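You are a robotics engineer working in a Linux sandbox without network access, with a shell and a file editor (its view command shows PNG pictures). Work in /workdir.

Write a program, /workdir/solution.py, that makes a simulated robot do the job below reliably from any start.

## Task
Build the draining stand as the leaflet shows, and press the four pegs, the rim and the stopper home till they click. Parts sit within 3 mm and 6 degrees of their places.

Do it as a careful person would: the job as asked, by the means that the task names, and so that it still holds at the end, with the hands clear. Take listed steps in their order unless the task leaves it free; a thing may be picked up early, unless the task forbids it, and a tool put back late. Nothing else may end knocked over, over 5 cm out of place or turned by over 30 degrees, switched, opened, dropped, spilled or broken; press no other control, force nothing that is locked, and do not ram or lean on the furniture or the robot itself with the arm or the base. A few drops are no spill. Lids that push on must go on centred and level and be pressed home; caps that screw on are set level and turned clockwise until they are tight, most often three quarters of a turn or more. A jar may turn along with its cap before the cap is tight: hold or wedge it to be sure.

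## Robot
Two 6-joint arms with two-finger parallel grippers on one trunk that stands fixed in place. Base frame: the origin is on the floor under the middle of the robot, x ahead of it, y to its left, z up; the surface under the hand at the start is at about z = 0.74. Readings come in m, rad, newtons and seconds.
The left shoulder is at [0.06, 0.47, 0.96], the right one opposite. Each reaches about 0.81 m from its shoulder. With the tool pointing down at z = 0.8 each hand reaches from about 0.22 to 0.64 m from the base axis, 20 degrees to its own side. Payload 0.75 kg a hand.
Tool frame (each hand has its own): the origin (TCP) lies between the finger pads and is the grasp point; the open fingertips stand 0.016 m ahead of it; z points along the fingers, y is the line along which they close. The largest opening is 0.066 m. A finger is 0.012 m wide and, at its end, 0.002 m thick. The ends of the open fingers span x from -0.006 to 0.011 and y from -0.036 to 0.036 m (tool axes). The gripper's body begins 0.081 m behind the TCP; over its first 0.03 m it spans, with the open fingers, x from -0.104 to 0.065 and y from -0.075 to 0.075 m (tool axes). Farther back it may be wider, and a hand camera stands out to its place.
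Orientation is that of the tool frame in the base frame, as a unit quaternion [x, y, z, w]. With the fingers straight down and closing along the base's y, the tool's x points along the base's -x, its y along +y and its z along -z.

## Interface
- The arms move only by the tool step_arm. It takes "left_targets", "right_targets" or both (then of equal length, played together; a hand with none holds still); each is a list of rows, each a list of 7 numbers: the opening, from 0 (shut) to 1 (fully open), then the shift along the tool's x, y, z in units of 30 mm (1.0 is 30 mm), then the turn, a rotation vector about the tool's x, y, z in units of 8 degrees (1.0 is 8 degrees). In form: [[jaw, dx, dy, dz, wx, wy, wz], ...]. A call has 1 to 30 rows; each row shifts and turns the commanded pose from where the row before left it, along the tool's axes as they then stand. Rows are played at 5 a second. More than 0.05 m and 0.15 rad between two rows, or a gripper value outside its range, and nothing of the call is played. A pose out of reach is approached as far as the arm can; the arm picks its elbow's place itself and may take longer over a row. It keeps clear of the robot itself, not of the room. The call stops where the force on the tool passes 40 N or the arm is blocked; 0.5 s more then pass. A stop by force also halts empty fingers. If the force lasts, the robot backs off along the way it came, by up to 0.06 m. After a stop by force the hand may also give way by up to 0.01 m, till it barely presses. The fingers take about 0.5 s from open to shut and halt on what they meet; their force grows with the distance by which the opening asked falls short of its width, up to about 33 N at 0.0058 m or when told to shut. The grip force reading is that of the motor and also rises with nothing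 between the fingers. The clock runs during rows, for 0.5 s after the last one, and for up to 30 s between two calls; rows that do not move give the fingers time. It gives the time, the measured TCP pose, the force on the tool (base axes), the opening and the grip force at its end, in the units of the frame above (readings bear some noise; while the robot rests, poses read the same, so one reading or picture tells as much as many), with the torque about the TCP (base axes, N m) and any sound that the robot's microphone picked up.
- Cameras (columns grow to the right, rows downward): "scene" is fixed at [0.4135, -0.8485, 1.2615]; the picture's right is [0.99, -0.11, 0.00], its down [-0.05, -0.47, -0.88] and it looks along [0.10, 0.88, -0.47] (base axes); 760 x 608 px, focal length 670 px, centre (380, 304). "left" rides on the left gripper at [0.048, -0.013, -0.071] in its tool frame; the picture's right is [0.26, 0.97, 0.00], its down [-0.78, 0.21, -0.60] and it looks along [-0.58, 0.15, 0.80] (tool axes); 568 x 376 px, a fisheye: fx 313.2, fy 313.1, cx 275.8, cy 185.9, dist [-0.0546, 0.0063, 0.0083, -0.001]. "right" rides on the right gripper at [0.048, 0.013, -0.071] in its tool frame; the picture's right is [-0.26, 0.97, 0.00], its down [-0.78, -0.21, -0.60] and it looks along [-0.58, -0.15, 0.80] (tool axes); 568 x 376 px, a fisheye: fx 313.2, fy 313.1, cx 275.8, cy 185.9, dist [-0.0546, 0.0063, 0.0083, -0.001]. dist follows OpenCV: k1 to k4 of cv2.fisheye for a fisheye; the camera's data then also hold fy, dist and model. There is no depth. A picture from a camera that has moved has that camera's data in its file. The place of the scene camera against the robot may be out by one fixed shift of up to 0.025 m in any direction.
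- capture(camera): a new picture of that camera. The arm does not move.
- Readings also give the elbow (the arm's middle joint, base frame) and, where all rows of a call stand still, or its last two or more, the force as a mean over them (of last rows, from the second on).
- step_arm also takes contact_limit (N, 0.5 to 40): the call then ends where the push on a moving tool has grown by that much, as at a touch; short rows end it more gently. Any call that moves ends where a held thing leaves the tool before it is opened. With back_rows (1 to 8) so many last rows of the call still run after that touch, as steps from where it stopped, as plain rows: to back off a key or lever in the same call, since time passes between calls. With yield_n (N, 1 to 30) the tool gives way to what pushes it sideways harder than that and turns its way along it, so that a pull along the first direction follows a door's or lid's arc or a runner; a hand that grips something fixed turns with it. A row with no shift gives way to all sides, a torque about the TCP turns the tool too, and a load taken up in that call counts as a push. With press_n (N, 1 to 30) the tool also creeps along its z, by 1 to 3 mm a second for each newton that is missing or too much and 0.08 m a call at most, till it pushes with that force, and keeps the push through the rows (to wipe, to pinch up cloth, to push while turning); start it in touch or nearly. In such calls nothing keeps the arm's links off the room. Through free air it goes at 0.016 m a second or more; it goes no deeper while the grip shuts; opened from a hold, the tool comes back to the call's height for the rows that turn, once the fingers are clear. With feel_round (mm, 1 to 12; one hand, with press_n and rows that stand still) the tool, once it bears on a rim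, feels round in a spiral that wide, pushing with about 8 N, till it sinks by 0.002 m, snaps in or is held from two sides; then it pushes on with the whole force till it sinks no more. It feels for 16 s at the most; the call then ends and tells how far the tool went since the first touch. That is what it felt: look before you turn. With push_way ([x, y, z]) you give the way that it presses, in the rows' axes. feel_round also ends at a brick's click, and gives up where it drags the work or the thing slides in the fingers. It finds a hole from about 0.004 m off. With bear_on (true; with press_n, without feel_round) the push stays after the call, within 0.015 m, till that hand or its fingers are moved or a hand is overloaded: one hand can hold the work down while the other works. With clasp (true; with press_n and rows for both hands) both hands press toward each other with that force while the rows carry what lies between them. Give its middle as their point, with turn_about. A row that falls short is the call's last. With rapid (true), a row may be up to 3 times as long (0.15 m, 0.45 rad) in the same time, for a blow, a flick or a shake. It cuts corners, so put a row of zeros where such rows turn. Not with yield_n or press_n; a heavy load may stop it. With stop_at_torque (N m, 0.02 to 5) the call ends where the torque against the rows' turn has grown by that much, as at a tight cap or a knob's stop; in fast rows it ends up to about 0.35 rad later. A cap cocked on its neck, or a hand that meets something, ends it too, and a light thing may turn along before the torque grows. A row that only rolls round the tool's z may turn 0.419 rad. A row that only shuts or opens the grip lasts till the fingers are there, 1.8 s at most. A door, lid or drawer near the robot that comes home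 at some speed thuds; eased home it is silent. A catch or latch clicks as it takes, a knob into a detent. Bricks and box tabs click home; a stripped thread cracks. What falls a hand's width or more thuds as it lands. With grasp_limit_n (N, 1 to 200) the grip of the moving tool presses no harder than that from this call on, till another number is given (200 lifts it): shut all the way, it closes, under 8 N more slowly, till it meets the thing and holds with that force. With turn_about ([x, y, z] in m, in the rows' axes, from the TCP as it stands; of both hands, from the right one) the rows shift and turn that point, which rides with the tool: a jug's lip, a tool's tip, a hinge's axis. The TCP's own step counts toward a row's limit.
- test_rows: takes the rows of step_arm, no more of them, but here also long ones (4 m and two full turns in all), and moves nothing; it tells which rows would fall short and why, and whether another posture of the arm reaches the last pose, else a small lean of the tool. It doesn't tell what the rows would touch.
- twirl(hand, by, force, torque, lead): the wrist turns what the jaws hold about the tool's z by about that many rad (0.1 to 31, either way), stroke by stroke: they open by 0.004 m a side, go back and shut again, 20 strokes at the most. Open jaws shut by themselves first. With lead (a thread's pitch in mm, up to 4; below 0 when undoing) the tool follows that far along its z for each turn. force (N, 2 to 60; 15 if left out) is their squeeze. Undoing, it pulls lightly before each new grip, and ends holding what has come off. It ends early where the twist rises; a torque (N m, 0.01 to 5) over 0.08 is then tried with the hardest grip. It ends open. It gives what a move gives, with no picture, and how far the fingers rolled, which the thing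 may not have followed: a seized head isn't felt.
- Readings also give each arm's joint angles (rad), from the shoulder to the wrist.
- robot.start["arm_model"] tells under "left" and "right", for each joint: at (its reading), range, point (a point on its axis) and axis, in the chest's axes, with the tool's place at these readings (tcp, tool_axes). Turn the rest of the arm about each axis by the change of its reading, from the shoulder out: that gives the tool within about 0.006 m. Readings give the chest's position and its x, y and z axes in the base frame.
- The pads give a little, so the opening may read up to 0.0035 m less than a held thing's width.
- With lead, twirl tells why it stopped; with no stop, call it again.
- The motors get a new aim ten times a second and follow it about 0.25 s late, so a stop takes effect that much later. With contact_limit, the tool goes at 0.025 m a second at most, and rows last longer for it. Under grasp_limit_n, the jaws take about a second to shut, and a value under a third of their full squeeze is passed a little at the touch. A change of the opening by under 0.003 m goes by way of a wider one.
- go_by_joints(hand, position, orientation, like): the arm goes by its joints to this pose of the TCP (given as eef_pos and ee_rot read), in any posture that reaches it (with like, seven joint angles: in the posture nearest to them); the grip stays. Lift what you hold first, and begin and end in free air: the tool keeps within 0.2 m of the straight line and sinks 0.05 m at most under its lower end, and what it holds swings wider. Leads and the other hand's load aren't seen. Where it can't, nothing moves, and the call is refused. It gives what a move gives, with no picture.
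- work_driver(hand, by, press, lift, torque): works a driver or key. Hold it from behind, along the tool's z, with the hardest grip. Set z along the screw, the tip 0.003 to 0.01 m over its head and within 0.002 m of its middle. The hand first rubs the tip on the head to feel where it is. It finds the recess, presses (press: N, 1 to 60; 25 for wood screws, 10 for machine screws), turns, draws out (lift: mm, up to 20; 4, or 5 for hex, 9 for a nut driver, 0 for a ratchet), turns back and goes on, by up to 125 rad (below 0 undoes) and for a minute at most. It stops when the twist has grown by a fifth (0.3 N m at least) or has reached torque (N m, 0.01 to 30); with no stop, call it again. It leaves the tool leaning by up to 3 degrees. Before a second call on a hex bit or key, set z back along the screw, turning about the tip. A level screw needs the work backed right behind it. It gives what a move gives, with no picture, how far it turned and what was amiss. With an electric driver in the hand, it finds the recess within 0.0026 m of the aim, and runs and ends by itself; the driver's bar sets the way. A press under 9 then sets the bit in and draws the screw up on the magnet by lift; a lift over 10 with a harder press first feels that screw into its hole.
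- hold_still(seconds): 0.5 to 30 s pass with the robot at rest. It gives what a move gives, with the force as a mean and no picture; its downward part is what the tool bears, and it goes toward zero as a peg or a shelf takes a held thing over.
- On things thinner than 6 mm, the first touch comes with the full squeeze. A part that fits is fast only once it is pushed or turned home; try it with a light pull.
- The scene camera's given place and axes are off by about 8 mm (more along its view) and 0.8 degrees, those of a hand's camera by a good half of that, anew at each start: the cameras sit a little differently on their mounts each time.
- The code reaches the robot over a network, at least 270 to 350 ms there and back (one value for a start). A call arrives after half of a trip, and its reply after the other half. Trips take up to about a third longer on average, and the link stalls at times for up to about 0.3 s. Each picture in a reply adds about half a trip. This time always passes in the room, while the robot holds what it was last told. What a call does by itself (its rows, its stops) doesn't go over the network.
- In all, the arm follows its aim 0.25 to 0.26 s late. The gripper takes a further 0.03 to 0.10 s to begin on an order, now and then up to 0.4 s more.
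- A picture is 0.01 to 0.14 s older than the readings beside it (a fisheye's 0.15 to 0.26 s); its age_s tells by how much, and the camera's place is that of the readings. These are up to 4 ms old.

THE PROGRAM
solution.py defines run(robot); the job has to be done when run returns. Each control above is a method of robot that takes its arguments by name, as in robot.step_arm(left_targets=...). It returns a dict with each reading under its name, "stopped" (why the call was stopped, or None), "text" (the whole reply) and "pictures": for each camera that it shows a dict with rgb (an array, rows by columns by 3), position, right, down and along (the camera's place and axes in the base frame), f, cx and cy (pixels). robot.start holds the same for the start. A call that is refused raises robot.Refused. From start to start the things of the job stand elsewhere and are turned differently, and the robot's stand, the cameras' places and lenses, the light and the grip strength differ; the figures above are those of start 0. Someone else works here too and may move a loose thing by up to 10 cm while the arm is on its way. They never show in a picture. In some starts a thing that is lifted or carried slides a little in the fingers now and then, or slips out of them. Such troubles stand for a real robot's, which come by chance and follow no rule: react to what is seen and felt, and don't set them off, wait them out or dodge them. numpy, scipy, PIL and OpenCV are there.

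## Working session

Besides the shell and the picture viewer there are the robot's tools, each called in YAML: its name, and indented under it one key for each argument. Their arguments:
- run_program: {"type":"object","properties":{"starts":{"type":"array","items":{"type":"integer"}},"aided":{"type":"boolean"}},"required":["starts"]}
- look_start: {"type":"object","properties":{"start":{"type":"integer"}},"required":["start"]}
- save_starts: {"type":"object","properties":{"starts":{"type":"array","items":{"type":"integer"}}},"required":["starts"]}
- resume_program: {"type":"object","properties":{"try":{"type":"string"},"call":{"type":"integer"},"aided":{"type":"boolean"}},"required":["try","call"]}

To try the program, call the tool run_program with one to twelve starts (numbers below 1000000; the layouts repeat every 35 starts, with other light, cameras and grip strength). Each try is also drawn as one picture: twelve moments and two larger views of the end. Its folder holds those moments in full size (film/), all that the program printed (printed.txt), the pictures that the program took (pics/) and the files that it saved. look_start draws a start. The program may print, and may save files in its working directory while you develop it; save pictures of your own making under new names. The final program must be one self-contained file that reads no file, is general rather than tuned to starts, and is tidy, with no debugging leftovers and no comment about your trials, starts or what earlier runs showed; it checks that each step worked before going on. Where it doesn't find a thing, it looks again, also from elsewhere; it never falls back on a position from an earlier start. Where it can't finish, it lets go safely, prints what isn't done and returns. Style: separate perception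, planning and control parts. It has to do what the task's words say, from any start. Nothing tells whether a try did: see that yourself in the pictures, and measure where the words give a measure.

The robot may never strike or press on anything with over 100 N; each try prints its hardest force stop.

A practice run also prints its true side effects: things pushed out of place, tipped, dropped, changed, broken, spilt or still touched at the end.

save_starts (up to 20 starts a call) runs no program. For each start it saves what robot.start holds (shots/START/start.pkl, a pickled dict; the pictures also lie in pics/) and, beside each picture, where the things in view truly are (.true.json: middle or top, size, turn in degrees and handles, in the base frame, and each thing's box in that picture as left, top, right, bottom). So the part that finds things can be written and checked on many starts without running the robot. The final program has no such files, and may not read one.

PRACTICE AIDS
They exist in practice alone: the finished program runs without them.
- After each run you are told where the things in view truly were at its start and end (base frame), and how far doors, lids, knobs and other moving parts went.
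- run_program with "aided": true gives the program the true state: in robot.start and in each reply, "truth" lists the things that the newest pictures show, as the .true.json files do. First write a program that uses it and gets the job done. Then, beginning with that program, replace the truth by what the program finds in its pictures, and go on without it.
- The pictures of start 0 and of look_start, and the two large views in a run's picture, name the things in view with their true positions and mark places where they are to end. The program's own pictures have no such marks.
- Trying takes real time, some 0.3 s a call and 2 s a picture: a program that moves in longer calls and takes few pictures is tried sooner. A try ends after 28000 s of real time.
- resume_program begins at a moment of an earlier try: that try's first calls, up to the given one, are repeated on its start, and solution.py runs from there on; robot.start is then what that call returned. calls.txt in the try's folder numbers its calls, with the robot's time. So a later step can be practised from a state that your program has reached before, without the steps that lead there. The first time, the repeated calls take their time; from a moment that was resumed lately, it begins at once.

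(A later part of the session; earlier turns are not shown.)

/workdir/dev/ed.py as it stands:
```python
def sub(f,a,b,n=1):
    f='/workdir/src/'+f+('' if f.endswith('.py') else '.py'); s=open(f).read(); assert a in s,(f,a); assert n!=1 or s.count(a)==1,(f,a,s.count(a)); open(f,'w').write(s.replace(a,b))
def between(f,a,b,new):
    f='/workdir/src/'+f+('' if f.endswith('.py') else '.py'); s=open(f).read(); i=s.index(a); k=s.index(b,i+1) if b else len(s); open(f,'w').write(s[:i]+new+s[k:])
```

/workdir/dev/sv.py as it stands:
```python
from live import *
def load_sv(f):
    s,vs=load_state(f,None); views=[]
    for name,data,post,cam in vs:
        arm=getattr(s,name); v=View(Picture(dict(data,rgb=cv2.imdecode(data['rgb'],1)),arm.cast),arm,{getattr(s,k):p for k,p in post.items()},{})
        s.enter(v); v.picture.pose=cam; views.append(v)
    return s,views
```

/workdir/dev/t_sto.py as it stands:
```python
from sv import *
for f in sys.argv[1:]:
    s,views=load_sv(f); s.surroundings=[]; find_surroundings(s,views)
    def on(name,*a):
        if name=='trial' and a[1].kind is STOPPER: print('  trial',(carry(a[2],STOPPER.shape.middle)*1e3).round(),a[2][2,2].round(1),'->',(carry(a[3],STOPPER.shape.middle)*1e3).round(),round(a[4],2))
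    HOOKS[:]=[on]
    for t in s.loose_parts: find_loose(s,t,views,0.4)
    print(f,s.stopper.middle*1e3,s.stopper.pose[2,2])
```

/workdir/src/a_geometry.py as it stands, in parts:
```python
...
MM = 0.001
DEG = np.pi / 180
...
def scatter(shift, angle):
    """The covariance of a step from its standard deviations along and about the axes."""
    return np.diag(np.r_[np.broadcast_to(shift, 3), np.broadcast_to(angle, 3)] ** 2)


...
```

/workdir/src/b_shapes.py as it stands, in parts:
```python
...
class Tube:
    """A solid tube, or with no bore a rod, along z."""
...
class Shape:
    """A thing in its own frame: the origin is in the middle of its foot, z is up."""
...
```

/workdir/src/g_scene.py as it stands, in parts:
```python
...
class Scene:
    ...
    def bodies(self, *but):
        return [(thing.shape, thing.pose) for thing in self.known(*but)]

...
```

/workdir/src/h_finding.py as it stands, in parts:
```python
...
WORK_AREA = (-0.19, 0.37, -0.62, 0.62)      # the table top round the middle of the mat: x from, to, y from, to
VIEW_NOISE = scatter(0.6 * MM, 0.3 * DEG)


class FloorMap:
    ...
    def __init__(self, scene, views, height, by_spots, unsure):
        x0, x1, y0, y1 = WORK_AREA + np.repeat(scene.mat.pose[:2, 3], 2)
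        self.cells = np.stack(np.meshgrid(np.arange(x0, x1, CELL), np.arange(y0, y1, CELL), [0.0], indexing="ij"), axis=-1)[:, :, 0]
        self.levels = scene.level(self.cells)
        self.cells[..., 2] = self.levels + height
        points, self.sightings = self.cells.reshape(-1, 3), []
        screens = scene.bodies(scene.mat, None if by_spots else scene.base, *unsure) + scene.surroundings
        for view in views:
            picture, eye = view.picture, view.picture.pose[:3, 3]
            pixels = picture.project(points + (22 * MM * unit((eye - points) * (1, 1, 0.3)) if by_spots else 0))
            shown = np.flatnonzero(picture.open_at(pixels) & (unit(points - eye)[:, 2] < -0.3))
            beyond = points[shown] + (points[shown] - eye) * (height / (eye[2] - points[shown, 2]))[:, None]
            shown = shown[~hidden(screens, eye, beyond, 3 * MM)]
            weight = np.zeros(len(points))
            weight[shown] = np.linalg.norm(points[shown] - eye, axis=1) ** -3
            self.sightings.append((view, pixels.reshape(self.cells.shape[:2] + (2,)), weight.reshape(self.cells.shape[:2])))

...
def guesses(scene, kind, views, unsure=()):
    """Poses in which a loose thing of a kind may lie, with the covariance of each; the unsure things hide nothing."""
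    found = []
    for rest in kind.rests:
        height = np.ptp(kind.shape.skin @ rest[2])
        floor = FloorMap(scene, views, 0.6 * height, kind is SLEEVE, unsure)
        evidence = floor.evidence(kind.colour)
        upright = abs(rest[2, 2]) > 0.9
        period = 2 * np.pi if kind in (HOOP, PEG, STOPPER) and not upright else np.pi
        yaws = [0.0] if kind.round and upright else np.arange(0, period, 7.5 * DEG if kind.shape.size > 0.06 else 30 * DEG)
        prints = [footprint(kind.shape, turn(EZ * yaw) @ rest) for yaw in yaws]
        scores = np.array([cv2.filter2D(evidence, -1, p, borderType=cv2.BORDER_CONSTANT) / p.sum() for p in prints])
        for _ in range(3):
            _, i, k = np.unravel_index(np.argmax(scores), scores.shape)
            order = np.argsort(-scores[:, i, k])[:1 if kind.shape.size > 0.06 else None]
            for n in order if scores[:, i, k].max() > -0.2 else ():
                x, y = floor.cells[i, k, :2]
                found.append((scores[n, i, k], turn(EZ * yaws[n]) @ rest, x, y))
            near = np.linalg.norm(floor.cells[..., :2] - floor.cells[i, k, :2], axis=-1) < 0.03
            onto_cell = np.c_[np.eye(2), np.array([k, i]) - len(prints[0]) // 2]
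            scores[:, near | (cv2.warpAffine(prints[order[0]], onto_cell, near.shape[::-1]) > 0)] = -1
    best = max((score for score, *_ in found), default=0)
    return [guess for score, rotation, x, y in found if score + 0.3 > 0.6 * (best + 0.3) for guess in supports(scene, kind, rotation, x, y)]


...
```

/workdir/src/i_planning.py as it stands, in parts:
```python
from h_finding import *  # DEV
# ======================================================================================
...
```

```bash
cd /workdir && cat src/g_scene.py
```

```text
from f_kinematics import *  # DEV
# ======================================================================================
# Perception, part 3: one Kalman filter over the errors of both arms and the poses of all things.
# ======================================================================================

FIT_NOISE = scatter(0.08 * MM, 0.06 * DEG)      # what no single picture can tell better
SLACK = np.array([1.2, 1.5, 1.5, 2.0, 2.0, 2.0]) * 1e-3     # rad: joint errors that the arm model misses
SLACK_RANGE = 0.35                              # rad of travel over which they change
USUAL_LOADS = np.array([0, 0.6, 0.7, 0, 0, 0])


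def lying_flat(shift, yaw, rise=0.1 * MM, tilt=0.05 * DEG):
    """The covariance of a thing that rests on a level surface."""
    return scatter((shift, shift, rise), (tilt, tilt, yaw))


class Unknown:
    """Six numbers of the belief: a pose, or a value for each joint."""

    def __init__(self, value, span):
        self.value, self.span = value, span

    def nudge(self, step):
        self.value = nudged(self.value, step) if self.value.ndim == 2 else self.value + step


class Belief:
    """The covariance of all unknowns. Rows say how a step depends on the steps of all unknowns."""

    def __init__(self):
        self.unknowns, self.covariance = [], np.zeros((0, 0))

    def add(self, value, covariance):
        size = len(self.covariance)
        self.covariance = np.pad(self.covariance, (0, 6))
        self.unknowns.append(Unknown(value, slice(size, size + 6)))
        self.loosen(self.unknowns[-1], covariance)
        return self.unknowns[-1]

    def state(self):
        return self.covariance.copy(), [unknown.value for unknown in self.unknowns]

    def restore(self, state):
        self.covariance = state[0].copy()
        for unknown, value in zip(self.unknowns, state[1]):
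            unknown.value = value

    def rows(self, *terms):
        rows = np.zeros((6, len(self.covariance)))
        for unknown, matrix in terms:
            rows[:, unknown.span] += matrix
        return rows

    def spread(self, rows):
        return rows @ self.covariance @ rows.T

    def loosen(self, unknown, covariance, keep=1.0):
        """Keeps a share of an unknown's error and adds a new one."""
        self.covariance[unknown.span] *= keep
        self.covariance[:, unknown.span] *= keep
        self.covariance[unknown.span, unknown.span] += covariance

    def rewrite(self, unknown, value, rows):
        """Gives an unknown a new meaning, as a function of the others."""
        across, own = rows @ self.covariance, self.spread(rows)
        self.covariance[unknown.span], self.covariance[:, unknown.span] = across, across.T
        self.covariance[unknown.span, unknown.span] = own
        unknown.value = value

    def learn(self, rows, information, evidence, noise):
        """Takes in a measurement of a step, given as its information matrix and vector."""
        across = self.covariance @ rows.T
        mix = np.linalg.inv(np.eye(6) + information @ (rows @ across + noise))
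        change = across @ mix @ evidence
        self.covariance -= across @ mix @ information @ across.T
        self.covariance = (self.covariance + self.covariance.T) / 2
        for unknown in self.unknowns:
            unknown.nudge(change[unknown.span])


class Arm:
    """Where an arm truly is at given readings: its joints' offsets, its stand and its camera's mount."""

    def __init__(self, name, start, belief):
        self.name, self.belief = name, belief
        self.side = 1 if name == "left" else -1
        self.chain = Chain(start["arm_model"][name], np.array(start["chest position"], float))
        self.lens = Picture(start["pictures"][name])
        self.lens.pose, self.cast = inverse(self.told_tool(start)) @ self.lens.told, np.zeros(2)
        self.lens.block_out(finger_hulls(OPENING))
        self.stand = belief.add(pose(self.chain.shoulder), 0)
        self.offsets, self.sag, self.slack = (belief.add(np.zeros(6), 0) for _ in range(3))
        self.mount = belief.add(self.lens.pose, scatter(4.5 * MM, 0.3 * DEG))
        self.joints, self.gap = self.chain.backward(self.told_tool(start)), OPENING
        self.distrust()

    def distrust(self):
        """Keeps the estimates of the arm's errors but forgets how sure they were."""
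        self.belief.loosen(self.stand, scatter(8 * MM, 0.7 * DEG), keep=0)
        self.belief.loosen(self.offsets, np.diag(np.array([25, 25, 25, 45, 45, 45]) ** 2 * 1e-6), keep=0)
        self.belief.loosen(self.sag, np.diag(np.array([1e-3, 15, 15, 15, 15, 1e-3]) ** 2 * 1e-6), keep=0)
        self.belief.loosen(self.slack, np.diag(SLACK ** 2), keep=0)

    def told_tool(self, reading):
        return pose(reading[self.name + "_eef_pos"], Rotation.from_quat(reading[self.name + "_ee_rot"]).as_matrix())

    def move_to(self, joints):
        keep = np.exp(-norm(joints - self.joints) / SLACK_RANGE)
        self.belief.loosen(self.slack, np.diag(SLACK ** 2) * (1 - keep ** 2), keep)
        self.slack.value = self.slack.value * keep
        self.joints = joints

    def loads(self, joints):
        """How hard gravity turns each joint, between -1 and 1."""
        upper, fore = np.sin(joints[..., 1] + self.chain.crook), np.sin(joints[..., 1] + joints[..., 2])
        roll, pitch, zero = self.chain.sense * joints[..., 3], joints[..., 4], np.zeros_like(upper)
        level = np.cos(joints[..., 1] + joints[..., 2])
        hand = fore * np.cos(pitch) + level * np.sin(pitch) * np.cos(roll)
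        return np.stack([zero, 0.55 * upper + 0.35 * fore + 0.1 * hand, 0.75 * fore + 0.25 * hand,
                         -fore * np.sin(pitch) * np.sin(roll), fore * np.cos(pitch) * np.cos(roll) + level * np.sin(pitch), zero], axis=-1)

    def errors(self, joints):
        return self.offsets.value + self.slack.value + self.sag.value * (self.loads(joints) - USUAL_LOADS)

    def footing(self):
        return self.stand.value @ pose(-self.chain.shoulder)

    def links(self, joints):
        """The true elbow, wrist and tool's pose at given readings."""
        elbow, wrist, tool = self.chain.links(joints + self.errors(joints))
        footing = self.footing()
        return carry(footing, elbow), carry(footing, wrist), footing @ tool

    def tool(self, joints=None):
        return self.links(self.joints if joints is None else joints)[2]

    def camera(self):
        return self.tool() @ self.mount.value

    def solve(self, tools):
        """The readings at which the tool truly is at one pose or many; NaN where it cannot get there."""
        true = self.chain.backward(inverse(self.footing()) @ tools)
        return true - self.errors(true - self.errors(true))

    def tool_rows(self, point):
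        """How the tool's step about a point depends on the arm's unknowns."""
        joints = self.joints + self.errors(self.joints)
        turning = lever(self.tool()[:3, 3], point) @ in_axes(self.stand.value[:3, :3]) @ self.chain.jacobian(joints)
        return self.belief.rows((self.stand, lever(self.stand.value[:3, 3], point)), (self.offsets, turning),
                                (self.slack, turning), (self.sag, turning * (self.loads(self.joints) - USUAL_LOADS)))

    def riding_rows(self, unknown, point):
        """The same for a frame that rides on the tool."""
        tool = self.tool()
        own = lever(carry(tool, unknown.value[:3, 3]), point) @ in_axes(tool[:3, :3])
        return self.tool_rows(point) + self.belief.rows((unknown, own))

    def hulls(self):
        """The gripper and the forearm as convex pieces in the base frame."""
        elbow, wrist, tool = self.links(self.joints)
        cube = corners(30, 30, -30, 30) * MM
        return [carry(tool, hull) for hull in finger_hulls(self.gap) + body_hulls(self.side)] \
            + [np.vstack([cube + wrist, cube + elbow])]


class Thing:
    """A thing of the job. Its unknown is its pose in the base frame or, while it is held, in the tool's."""

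    def __init__(self, kind, belief):
        self.kind, self.shape, self.belief = kind, kind.shape, belief
        self.unknown = belief.add(np.eye(4), 0)
        self.found, self.holder, self.rests_on, self.taken_from = False, None, None, np.eye(4)
        self.toppled = False        # whether it has ever been found lying

    @property
    def pose(self):
        return self.holder.tool() @ self.unknown.value if self.holder else self.unknown.value

    @property
    def middle(self):
        return carry(self.pose, self.shape.middle)

    @property
    def ends_swapped(self):
        """The motion, in its own frame, that makes its top its foot."""
        return pose(2 * self.shape.middle, UPTURNED)

    def rows(self, point):
        if self.holder:
            return self.holder.riding_rows(self.unknown, point)
        return self.belief.rows((self.unknown, lever(self.pose[:3, 3], point)))

    def play(self, covariance, pivot=None, place=None):
        """The covariance of the thing's step from that of a motion about a pivot; a round thing has no spin."""
        place = self.pose if place is None else place
        middle = carry(place, self.shape.middle)
        to_middle, unspun = lever(middle if pivot is None else pivot, middle), np.eye(6)
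        if self.kind.folds == 0:
            unspun[3:, 3:] -= 0.99 * np.outer(place[:3, 2], place[:3, 2])
        matrix = lever(middle, place[:3, 3]) @ unspun @ to_middle
        return matrix @ covariance @ matrix.T

    def spin(self, place, angle):
        """The covariance of a turn about its own axis, for a round thing that shows it."""
        axis = np.r_[0, 0, 0, place[:3, 2]] * (self.kind.folds > 2)
        return np.outer(axis, axis) * angle ** 2

    def sliding(self, shift, angle):
        """The covariance of a held thing's step as it slides and turns between the pads."""
        tool = self.holder.tool()
        axes = in_axes(tool[:3, :3])
        return self.play(axes @ scatter(np.array([1, 0.1, 1]) * shift, np.array([0.35, 1, 0.35]) * angle) @ axes.T, carry(tool, PINCH))

    def doubts(self):
        """Ever wider covariances of a step that the thing may have made unseen."""
        if self.holder:
            return [self.sliding(3 * MM, 6 * DEG), self.sliding(8 * MM, 18 * DEG)]
        if self.kind in CARRIERS:
            return [lying_flat(4 * MM, 2 * DEG), lying_flat(14 * MM, 4 * DEG), lying_flat(40 * MM, 2 * DEG)]
        if self.rests_on:
            return [self.play(scatter(2 * MM, 3 * DEG))]
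        return [self.play(lying_flat(4 * MM, 6 * DEG, 1.5 * MM, 2 * DEG)) + self.spin(self.pose, 5 * DEG),
                self.play(lying_flat(12 * MM, 20 * DEG, 3 * MM, 4 * DEG)) + self.spin(self.pose, 7 * DEG)]

    def expect(self, place, covariance, beside=None):
        """Starts afresh from a pose, which may be known only against another thing."""
        self.found, self.holder, self.rests_on = True, None, None
        self.belief.rewrite(self.unknown, place, beside.rows(place[:3, 3]) if beside else self.belief.rows())
        self.belief.loosen(self.unknown, covariance)

    def attach(self, arm):
        place, tool = self.pose, arm.tool()
        rows = in_axes(tool[:3, :3].T) @ (self.rows(place[:3, 3]) - arm.tool_rows(place[:3, 3]))
        self.belief.rewrite(self.unknown, inverse(tool) @ place, rows)
        self.holder, self.rests_on, self.taken_from = arm, None, place

    def turn_over(self):
        """Swaps the ends of a thing whose outline is the same either way."""
        old, new = self.unknown.value, self.unknown.value @ self.ends_swapped
        self.belief.rewrite(self.unknown, new, self.belief.rows((self.unknown, lever(old[:3, 3], new[:3, 3]))))

    def lose(self):
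        """Keeps only the place where the thing last was."""
        self.unknown.value = self.pose
        self.found, self.holder, self.rests_on = False, None, None

    def detach(self):
        place = self.pose
        self.belief.rewrite(self.unknown, place, self.rows(place[:3, 3]))
        self.holder = None


@dataclass(eq=False)
class View:
    """A picture with the arm that took it and the readings of both arms at that time."""
    picture: Picture
    arm: Arm
    postures: dict
    fits: dict

    @cached_property
    def blobs(self):
        return Blobs(self.picture)

    def coloured(self, colour):
        """How well each pixel fits a colour; steel is told by its perforations."""
        return np.minimum(5 * self.blobs.map(STEEL, 4), 1) if colour == STEEL else self.picture.colours[colour]


class Scene:
    """All that is known about the arms and the things."""

    def __init__(self, start):
        belief = self.belief = Belief()
        self.left, self.right = self.arms = [Arm(name, start, belief) for name in ("left", "right")]
        kinds = [BASE, MAT, HOOP_HOLDER, PEG_HOLDER, BAR, SLEEVE, RIM, GRID, STOPPER] + [RAIL] * 2 + [HOOP] * 6 + [PEG] * 4
        self.things = [Thing(kind, belief) for kind in kinds]
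        self.base, self.mat, self.hoop_holder, self.peg_holder, self.bar, self.sleeve, self.rim, self.grid, self.stopper = self.things[:9]
        self.rails, self.hoops, self.pegs = self.things[9:11], self.things[11:17], self.things[17:]
        self.holders = [self.hoop_holder, self.peg_holder]
        self.loose_parts = [self.bar, *self.rails, self.sleeve, self.rim, self.grid, self.stopper]
        self.searching, self.noise = True, FIT_NOISE      # while a search is on, things may stand anywhere
        self.failed_grips = []                            # poses of the tool at which a grip has not worked
        self.surroundings = []                            # what stands round the kit, as shapes with their poses

    def other(self, arm):
        return self.right if arm is self.left else self.left

    def held(self, arm):
        return next((thing for thing in self.things if thing.holder is arm), None)

    def free_arms(self):
        return [arm for arm in self.arms if not self.held(arm)]

    def level(self, points):
        """The height of the mat or the table under points."""
        local = np.abs(carry(inverse(self.mat.pose), points))
        on_mat = (local[..., 0] < MAT.shape.high[0]) & (local[..., 1] < MAT.shape.high[1])
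        return np.where(on_mat, MAT_TOP, TABLE_TOP)

    def riders(self, thing):
        """A thing and the parts that sit on it."""
        return [thing] + [part for part in self.known() if part.rests_on is thing]

    def stand(self):
        return self.riders(self.base)

    def shake(self, things, covariance, motion=np.eye(4)):
        """Moves things together, and allows for a further step of the first one that takes the others along."""
        spread = np.zeros((len(self.belief.covariance), 6))
        for thing in things:
            if thing.holder:
                spread[thing.unknown.span] = in_axes(thing.holder.tool()[:3, :3].T)
            else:
                self.belief.rewrite(thing.unknown, motion @ thing.pose, in_axes(motion[:3, :3]) @ thing.rows(thing.pose[:3, 3]))
                spread[thing.unknown.span] = lever(things[0].pose[:3, 3], thing.pose[:3, 3])
        self.belief.covariance += spread @ covariance @ spread.T

    def known(self, *but):
        return [thing for thing in self.things if thing.found and thing not in but]

    @contextmanager
    def without(self, things):
        """Plans as though some known things were not there."""
        for thing in things:
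            thing.found = False
        try:
            yield
        finally:
            for thing in things:
                thing.found = True

    @contextmanager
    def base_shifted(self, shift):
        """Plans as though the base had been slid."""
        before = self.belief.state()
        self.shake(self.stand(), np.zeros((6, 6)), pose(shift))
        try:
            yield
        finally:
            self.belief.restore(before)

    @contextmanager
    def search(self):
        self.searching = True
        try:
            yield
        finally:
            self.searching = False

    def bodies(self, *but):
        return [(thing.shape, thing.pose) for thing in self.known(*but)]

    def view(self, arm, data):
        return View(Picture(data, arm.cast), arm, {each: (each.joints, each.gap) for each in self.arms}, {})

    def enter(self, view):
        """Puts the arms where they were for a view, and its camera where it is now believed to have been."""
        for arm, (joints, gap) in view.postures.items():
            arm.move_to(joints)
            arm.gap = gap
        view.picture.pose = view.arm.camera()
        view.picture.block_out([hull for arm in self.arms for hull in arm.hulls()[:6 if arm is view.arm else None]])

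    def against_camera(self, view, thing):
        point = thing.pose[:3, 3]
        return thing.rows(point) - view.arm.riding_rows(view.arm.mount, point)

    def fit(self, view, thing, doubt=0):
        """How a thing fits a view that has been entered; nothing is learnt from it yet."""
        view.picture.pose = view.arm.camera()
        covariance = self.belief.spread(self.against_camera(view, thing)) + self.noise + doubt
        return align(view.picture, thing.shape, thing.pose, covariance, self.bodies(thing), view.blobs)

    def accept(self, view, thing, fit):
        evidence = fit.information @ difference(fit.pose, thing.pose) + fit.pull
        self.belief.learn(self.against_camera(view, thing), fit.information, evidence, self.noise)
        view.picture.pose = view.arm.camera()

    def learn_from(self, views, things):
        for view, thing in itertools.product(views, things):
            fit = view.fits[thing] = self.fit(view, thing)
            if convincing(fit):
                self.accept(view, thing, fit)

    def observe(self, views, *suspects):
        """Learns from all that the views of one moment show, the surest things first; the suspects may have moved."""
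        for view in views:
            self.enter(view)
        self.learn_from(views, self.known(*(rider for thing in suspects for rider in self.riders(thing))))
        for thing in suspects:
            if thing is self.stopper and not thing.rests_on:
                self.tell_ends(views, thing)
            self.track(views, thing)
            self.learn_from(views, self.riders(thing))
        for view in views: hook('observed', self, view)  # DEV

    def support(self, views, thing):
        """How many edge samples of a thing and its riders some views bear out, and what share of those on show."""
        return tally([self.fit(view, rider) for view in views for rider in self.riders(thing)])

    def tell_ends(self, views, thing):
        """Turns over a thing with a bore in one end, if some views show that bore at the other end or miss it at this one."""
        def bore():
            return sum(fit.creases for view in views if convincing(fit := self.fit(view, thing, thing.doubts()[0])))

        before = bore()
        thing.turn_over()
        if bore() < before + 1.9:
            thing.turn_over()
        else: hook('say', f'   TURNED ROUND {before}')  # DEV

    def taken(self, thing, place):
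        """Whether a pose of a thing is filled by a known thing that looks like it."""
        points = carry(place, thing.shape.skin[::2])
        return any(np.mean(shape.distance(carry(inverse(other), points)) < 2 * MM) > 0.35
                   for shape, other in self.bodies(thing) if shape.colours & thing.shape.colours)

    def track(self, views, thing):
        """Tries whether a thing has moved by one of ever wider doubts, and keeps what all the views bear out best."""
        before = chosen = self.belief.state()
        found, agreement = self.support(views, thing)
        was, old = (found, agreement), thing.pose  # DEV
        for (wide, doubt), view in itertools.product(enumerate(thing.doubts()), views):
            if found > 12 and agreement > 0.85:
                break
            self.belief.restore(before)
            fit = self.fit(view, thing, doubt)
            if convincing(fit):
                self.shake(self.riders(thing), doubt)
                self.accept(view, thing, fit)
                more, better = self.support(views, thing)
                if more * better > (1.5 if wide and better < 0.85 else 1.2) * found * agreement + 2:
                    chosen, found, agreement = self.belief.state(), more, better
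        self.belief.restore(chosen)
        if chosen is not before: hook('say', f'   MOVED {thing.kind.name} {difference(thing.pose, old) * np.repeat([1e3, 1 / DEG], 3)} {was[0]:.0f} {was[1]:.2f} -> {found:.0f} {agreement:.2f}')  # DEV
        hook('tracked', self, thing, found, agreement)  # DEV

    def shows(self, views, thing):
        """Whether some observed views bear out that a thing is where it is believed to be."""
        agreement = tally([view.fits[rider] for view in views for rider in self.riders(thing)])[1]
        return any(convincing(view.fits[thing]) for view in views) and (thing.kind not in CARRIERS or agreement > 0.55)

    def fit_mount(self, arm, views):
        """Finds the camera's place on the gripper from the outlines of the open fingers, however bright they show."""
        picture = Picture(dict(views[0].picture.data, rgb=np.median([view.picture.rgb for view in views], axis=0)))
        rows, here = -self.belief.rows((arm.mount, lever(arm.mount.value[:3, 3], np.zeros(3)))), np.eye(4)
        for noise in (scatter(1 * MM, 0.3 * DEG), FIT_NOISE):
            picture.pose, covariance, fits = arm.mount.value, self.belief.spread(rows) + FIT_NOISE, []
            for darkness in (80, 105, 130, 60):
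                picture.colours[BLACK] = ramp(picture.smooth.max(axis=2), 1.25 * darkness, 0.75 * darkness)
                for start, reaches in ((here, (45, 30, 18)), (search(Blobs(picture), FINGERS, here, covariance, ()), ())):
                    fits.append(refine(picture, FINGERS, start, here, covariance, (), (*reaches, 10, 5, 3, 2)))
            fit = max(fits, key=merit)
            self.belief.learn(rows, fit.information, fit.information @ difference(fit.pose, here) + fit.pull, noise)
        arm.lens.pose = arm.mount.value
        arm.lens.block_out(finger_hulls(OPENING) + finger_hulls(OPENING - 6 * MM))


def convincing(fit):
    return fit is not None and fit.agreement > 0.45 and fit.found > 12 and fit.surprise < 7


def tally(fits):
    """The number of edge samples that some fits found in their places, and their share of all on show."""
    found, shown = (sum(getattr(fit, name) for fit in fits if fit) for name in ("found", "shown"))
    return found, found / max(shown, 1)


def hook(*args):  # DEV
    for f in HOOKS: f(*args)  # DEV
HOOKS = []  # DEV
```

```bash
cd /workdir/dev && OMP_NUM_THREADS=1 python t_sto.py /tmp/V_2_247.pkl /tmp/V_32_242.pkl | cut -c1-200
```

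```text
  trial [ 525. -422.  750.] 1.0 -> [ 529. -424.  750.] 0.35
  trial [ 525. -422.  752.] 0.0 -> [ 526. -416.  752.] 0.4
  trial [ 525. -422.  752.] 0.0 -> [ 525. -417.  752.] 0.4
  trial [ 525. -422.  752.] 0.0 -> [ 528. -420.  752.] 0.36
  trial [ 525. -422.  752.] 0.0 -> [ 529. -422.  752.] 0.3
  trial [ 525. -422.  752.] 0.0 -> [ 529. -421.  752.] 0.28
  trial [ 525. -422.  752.] 0.0 -> [ 529. -422.  752.] 0.28
  trial [ 525. -422.  752.] 0.0 -> [ 519. -414.  752.] 0.25
  trial [ 525. -422.  752.] 0.0 -> [ 520. -415.  752.] 0.36
  trial [ 525. -422.  752.] 0.0 -> [ 530. -422.  752.] 0.46
  trial [ 525. -422.  752.] 0.0 -> [ 529. -423.  752.] 0.35
  trial [ 525. -422.  752.] 0.0 -> [ 526. -417.  752.] 0.4
  trial [ 525. -422.  752.] 0.0 -> [ 530. -420.  752.] 0.36
  trial [ 525. -422.  750.] -1.0 -> [ 528. -424.  750.] 0.22
/tmp/V_2_247.pkl [ 529.67 -421.71  751.98] 1.0658984971269853e-05
  trial [ 461. -426.  750.] 1.0 -> [ 461. -426.  750.] 0.11
  trial [ 461. -286.  762.] 1.0 -> [ 464. -286.  762.] 0.59
  trial [ 461. -426.  752.] 0.0 -> [ 464. -432.  752.] 0.19
  trial [ 461. -426.  752.] 0.0 -> [ 464. -431.  752.] 0.21
  trial [ 461. -426.  752.] 0.0 -> [ 459. -431.  752.] 0.34
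  trial [ 461. -426.  752.] 0.0 -> [ 462. -432.  752.] 0.25
  trial [ 461. -426.  752.] 0.0 -> [ 465. -431.  752.] 0.18
  trial [ 461. -426.  752.] 0.0 -> [ 461. -426.  752.] 0.09
  trial [ 461. -426.  752.] 0.0 -> [ 465. -431.  752.] 0.22
  trial [ 461. -426.  752.] 0.0 -> [ 460. -426.  752.] 0.29
  trial [ 461. -426.  752.] 0.0 -> [ 458. -430.  752.] 0.3
  trial [ 461. -426.  752.] 0.0 -> [ 461. -426.  752.] 0.36
  trial [ 461. -426.  752.] 0.0 -> [ 460. -426.  752.] 0.37
  trial [ 461. -426.  752.] 0.0 -> [ 454. -427.  752.] 0.26
  trial [ 461. -426.  750.] -1.0 -> [ 461. -426.  750.] 0.09
  trial [ 461. -286.  762.] -1.0 -> [ 465. -285.  762.] 0.47
/tmp/V_32_242.pkl [ 464.44 -286.47  761.95] 0.9999999977031956
```

```bash
cd /workdir/dev && cat > e_plug.py <<'E'
from ed import *
sub('h_finding',"""        screens = scene.bodies(scene.mat, None if by_spots else scene.base, *unsure) + scene.surroundings
""","""        screens = [(SOLID_SLEEVE if shape is SLEEVE.shape else shape, place)
                   for shape, place in scene.bodies(scene.mat, None if by_spots else scene.base, *unsure)] + scene.surroundings
""")
sub('h_finding',"""VIEW_NOISE = scatter(0.6 * MM, 0.3 * DEG)
""","""VIEW_NOISE = scatter(0.6 * MM, 0.3 * DEG)
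SOLID_SLEEVE = Shape([], [Tube(0, 28.5, 0, 85)])    # the sleeve with its inside, whose dark is no thing
""")
sub('h_finding',"score + 0.3 > 0.6 * (best + 0.3)","score + 0.3 > 0.5 * (best + 0.3)")
E
python e_plug.py && OMP_NUM_THREADS=1 python t_sto.py /tmp/V_2_247.pkl /tmp/V_32_242.pkl | cut -c1-200; grep -n "class Shape" -A45 ../src/b_shapes.py
```

```text
  trial [ 429. -286.  762.] 1.0 -> [ 430. -284.  762.] 0.7
  trial [ 285. -386.  750.] 1.0 -> [ 285. -386.  750.] 0.05
  trial [ 285. -154.  750.] 1.0 -> [ 281. -143.  750.] 0.07
  trial [ 429. -286.  764.] 0.0 -> [ 431. -287.  764.] 0.43
  trial [ 429. -286.  764.] 0.0 -> [ 429. -284.  764.] 0.39
  trial [ 429. -286.  764.] 0.0 -> [ 431. -285.  764.] 0.31
  trial [ 429. -286.  764.] 0.0 -> [ 431. -286.  764.] 0.27
  trial [ 429. -286.  764.] 0.0 -> [ 429. -285.  764.] 0.37
  trial [ 429. -286.  764.] 0.0 -> [ 431. -285.  764.] 0.33
  trial [ 429. -286.  764.] 0.0 -> [ 429. -286.  764.] 0.3
  trial [ 429. -286.  764.] 0.0 -> [ 430. -285.  764.] 0.38
  trial [ 429. -286.  764.] 0.0 -> [ 430. -284.  764.] 0.41
  trial [ 429. -286.  764.] 0.0 -> [ 429. -284.  764.] 0.39
  trial [ 429. -286.  764.] 0.0 -> [ 431. -286.  764.] 0.39
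  trial [ 429. -286.  764.] 0.0 -> [ 430. -285.  764.] 0.42
  trial [ 285. -386.  752.] 0.0 -> [ 282. -389.  752.] 0.15
  trial [ 285. -386.  752.] 0.0 -> [ 285. -386.  752.] 0.05
  trial [ 285. -386.  752.] 0.0 -> [ 283. -387.  752.] 0.12
  trial [ 285. -386.  752.] 0.0 -> [ 284. -388.  752.] 0.14
  trial [ 285. -386.  752.] 0.0 -> [ 284. -386.  752.] 0.14
  trial [ 285. -386.  752.] 0.0 -> [ 284. -388.  752.] 0.15
  trial [ 285. -386.  752.] 0.0 -> [ 284. -385.  752.] 0.13
  trial [ 285. -386.  752.] 0.0 -> [ 284. -387.  752.] 0.17
  trial [ 285. -386.  752.] 0.0 -> [ 281. -386.  752.] 0.14
  trial [ 285. -386.  752.] 0.0 -> [ 285. -386.  752.] 0.06
  trial [ 285. -386.  752.] 0.0 -> [ 283. -385.  752.] 0.14
  trial [ 285. -386.  752.] 0.0 -> [ 285. -386.  752.] 0.08
  trial [ 285. -154.  752.] 0.0 -> [ 283. -146.  752.] 0.06
  trial [ 285. -154.  752.] 0.0 -> [ 283. -144.  752.] 0.07
  trial [ 285. -154.  752.] 0.0 -> [ 284. -158.  752.] 0.06
  trial [ 285. -154.  752.] 0.0 -> [ 284. -148.  752.] 0.07
  trial [ 285. -154.  752.] 0.0 -> [ 283. -144.  752.] 0.07
  trial [ 285. -154.  752.] 0.0 -> [ 284. -146.  752.] 0.09
  trial [ 285. -154.  752.] 0.0 -> [ 284. -148.  752.] 0.07
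  trial [ 285. -154.  752.] 0.0 -> [ 284. -147.  752.] 0.07
  trial [ 285. -154.  752.] 0.0 -> [ 285. -154.  752.] 0.0
  trial [ 285. -154.  752.] 0.0 -> [ 282. -148.  752.] 0.07
  trial [ 285. -154.  752.] 0.0 -> [ 285. -154.  752.] 0.03
  trial [ 285. -154.  752.] 0.0 -> [ 284. -147.  752.] 0.08
  trial [ 429. -286.  762.] -1.0 -> [ 431. -285.  762.] 0.53
  trial [ 285. -386.  750.] -1.0 -> [ 285. -386.  750.] 0.05
  trial [ 285. -154.  750.] -1.0 -> [ 285. -154.  750.] 0.01
/tmp/V_2_247.pkl [ 430.16 -283.76  761.94] 0.9999999920342134
  trial [ 461. -286.  762.] 1.0 -> [ 464. -286.  762.] 0.59
  trial [281. 382. 750.] 1.0 -> [286. 386. 750.] 0.11
  trial [281. 414. 750.] 1.0 -> [290. 408. 750.] 0.08
  trial [ 461. -286.  764.] 0.0 -> [ 464. -289.  764.] 0.22
  trial [ 461. -286.  764.] 0.0 -> [ 463. -287.  764.] 0.33
  trial [ 461. -286.  764.] 0.0 -> [ 463. -290.  764.] 0.27
  trial [ 461. -286.  764.] 0.0 -> [ 462. -289.  764.] 0.27
  trial [ 461. -286.  764.] 0.0 -> [ 465. -286.  764.] 0.4
  trial [ 461. -286.  764.] 0.0 -> [ 463. -290.  764.] 0.21
  trial [ 461. -286.  764.] 0.0 -> [ 462. -286.  764.] 0.34
  trial [ 461. -286.  764.] 0.0 -> [ 463. -284.  764.] 0.28
  trial [ 461. -286.  764.] 0.0 -> [ 463. -287.  764.] 0.33
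  trial [ 461. -286.  764.] 0.0 -> [ 462. -287.  764.] 0.35
  trial [ 461. -286.  764.] 0.0 -> [ 463. -286.  764.] 0.27
  trial [ 461. -286.  764.] 0.0 -> [ 463. -288.  764.] 0.29
  trial [281. 370. 752.] 0.0 -> [287. 374. 752.] 0.09
  trial [281. 370. 752.] 0.0 -> [288. 377. 752.] 0.1
  trial [281. 370. 752.] 0.0 -> [285. 375. 752.] 0.11
  trial [281. 370. 752.] 0.0 -> [281. 370. 752.] 0.03
  trial [281. 370. 752.] 0.0 -> [288. 372. 752.] 0.13
  trial [281. 370. 752.] 0.0 -> [286. 376. 752.] 0.1
  trial [281. 370. 752.] 0.0 -> [285. 371. 752.] 0.09
  trial [281. 370. 752.] 0.0 -> [288. 373. 752.] 0.12
  trial [281. 370. 752.] 0.0 -> [288. 374. 752.] 0.11
  trial [281. 370. 752.] 0.0 -> [288. 374. 752.] 0.12
  trial [281. 370. 752.] 0.0 -> [288. 372. 752.] 0.13
  trial [281. 370. 752.] 0.0 -> [288. 372. 752.] 0.13
  trial [281. 406. 752.] 0.0 -> [289. 399. 752.] 0.14
  trial [281. 406. 752.] 0.0 -> [289. 400. 752.] 0.15
  trial [281. 406. 752.] 0.0 -> [289. 400. 752.] 0.15
  trial [281. 406. 752.] 0.0 -> [289. 399. 752.] 0.16
  trial [281. 406. 752.] 0.0 -> [289. 399. 752.] 0.14
  trial [281. 406. 752.] 0.0 -> [289. 410. 752.] 0.14
  trial [281. 406. 752.] 0.0 -> [289. 399. 752.] 0.13
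  trial [281. 406. 752.] 0.0 -> [288. 400. 752.] 0.17
  trial [281. 406. 752.] 0.0 -> [289. 400. 752.] 0.16
  trial [281. 406. 752.] 0.0 -> [288. 399. 752.] 0.14
  trial [281. 406. 752.] 0.0 -> [288. 400. 752.] 0.16
  trial [281. 406. 752.] 0.0 -> [289. 400. 752.] 0.14
  trial [ 461. -286.  762.] -1.0 -> [ 465. -285.  762.] 0.47
  trial [281. 382. 750.] -1.0 -> [287. 387. 750.] 0.09
  trial [281. 414. 750.] -1.0 -> [288. 403. 750.] 0.1
/tmp/V_32_242.pkl [ 464.44 -286.47  761.95] 0.9999999977031956
247:class Shape:
248-    """A thing in its own frame: the origin is in the middle of its foot, z is up."""
249-
250-    def __init__(self, drawing, solids):
251-        self.drawing, self.solids = drawing, solids
252-        self.low, self.high = np.min([s.low for s in solids], axis=0), np.max([s.high for s in solids], axis=0)
253-        self.middle, half = (self.low + self.high) / 2, (self.high - self.low) / 2
254-        self.size = norm(half)
255-        self.bounds = Block(*half[:2] / MM, self.low[2] / MM, self.high[2] / MM, *self.middle[:2] / MM)
256-
257-    def edges(self, eye):
258-        """The edges that show from a point in the thing's frame."""
259-        found = Edges.join([piece for element in self.drawing for piece in element.edges(eye)])
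260-        return found[~self.hides(eye, found.point + 1.5 * MM * unit(eye - found.point), -0.7 * MM)]
261-
262-    def hides(self, eye, points, grown):
263-        hidden = np.zeros(len(points), bool)
264-        near = np.flatnonzero(self.bounds.cuts(eye, points, grown))
265-        if len(near):
266-            for solid in self.solids:
267-                hidden[near] |= solid.cuts(eye, points[near], grown)
268-        return hidden
269-
270-    def distance(self, points):
271-        return np.min([solid.distance(points) for solid in self.solids], axis=0)
272-
273-    def outward(self, points):
274-        return unit(np.stack([self.distance(points + 1e-4 * e) - self.distance(points - 1e-4 * e) for e in np.eye(3)], axis=1))
275-
276-    @cached_property
277-    def skin(self):
278-        """Points spread over the thing's surface."""
279-        axes = [np.linspace(a, b, int((b - a) / (7 * MM)) + 2) for a, b in zip(self.low, self.high)]
280-        points = np.array(list(itertools.product(*axes)))
281-        points = points[np.abs(self.distance(points)) < 4 * MM]
282-        for _ in range(2):
283-            points = points - self.outward(points) * self.distance(points)[:, None]
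284-        return points
285-
286-    @cached_property
287-    def colours(self):
288-        """Its colours; brown wood may pass for plain wood."""
289-        own = set(self.edges(np.ones(3)).colour)
290-        return own | {WOOD} if BROWN in own else own
```

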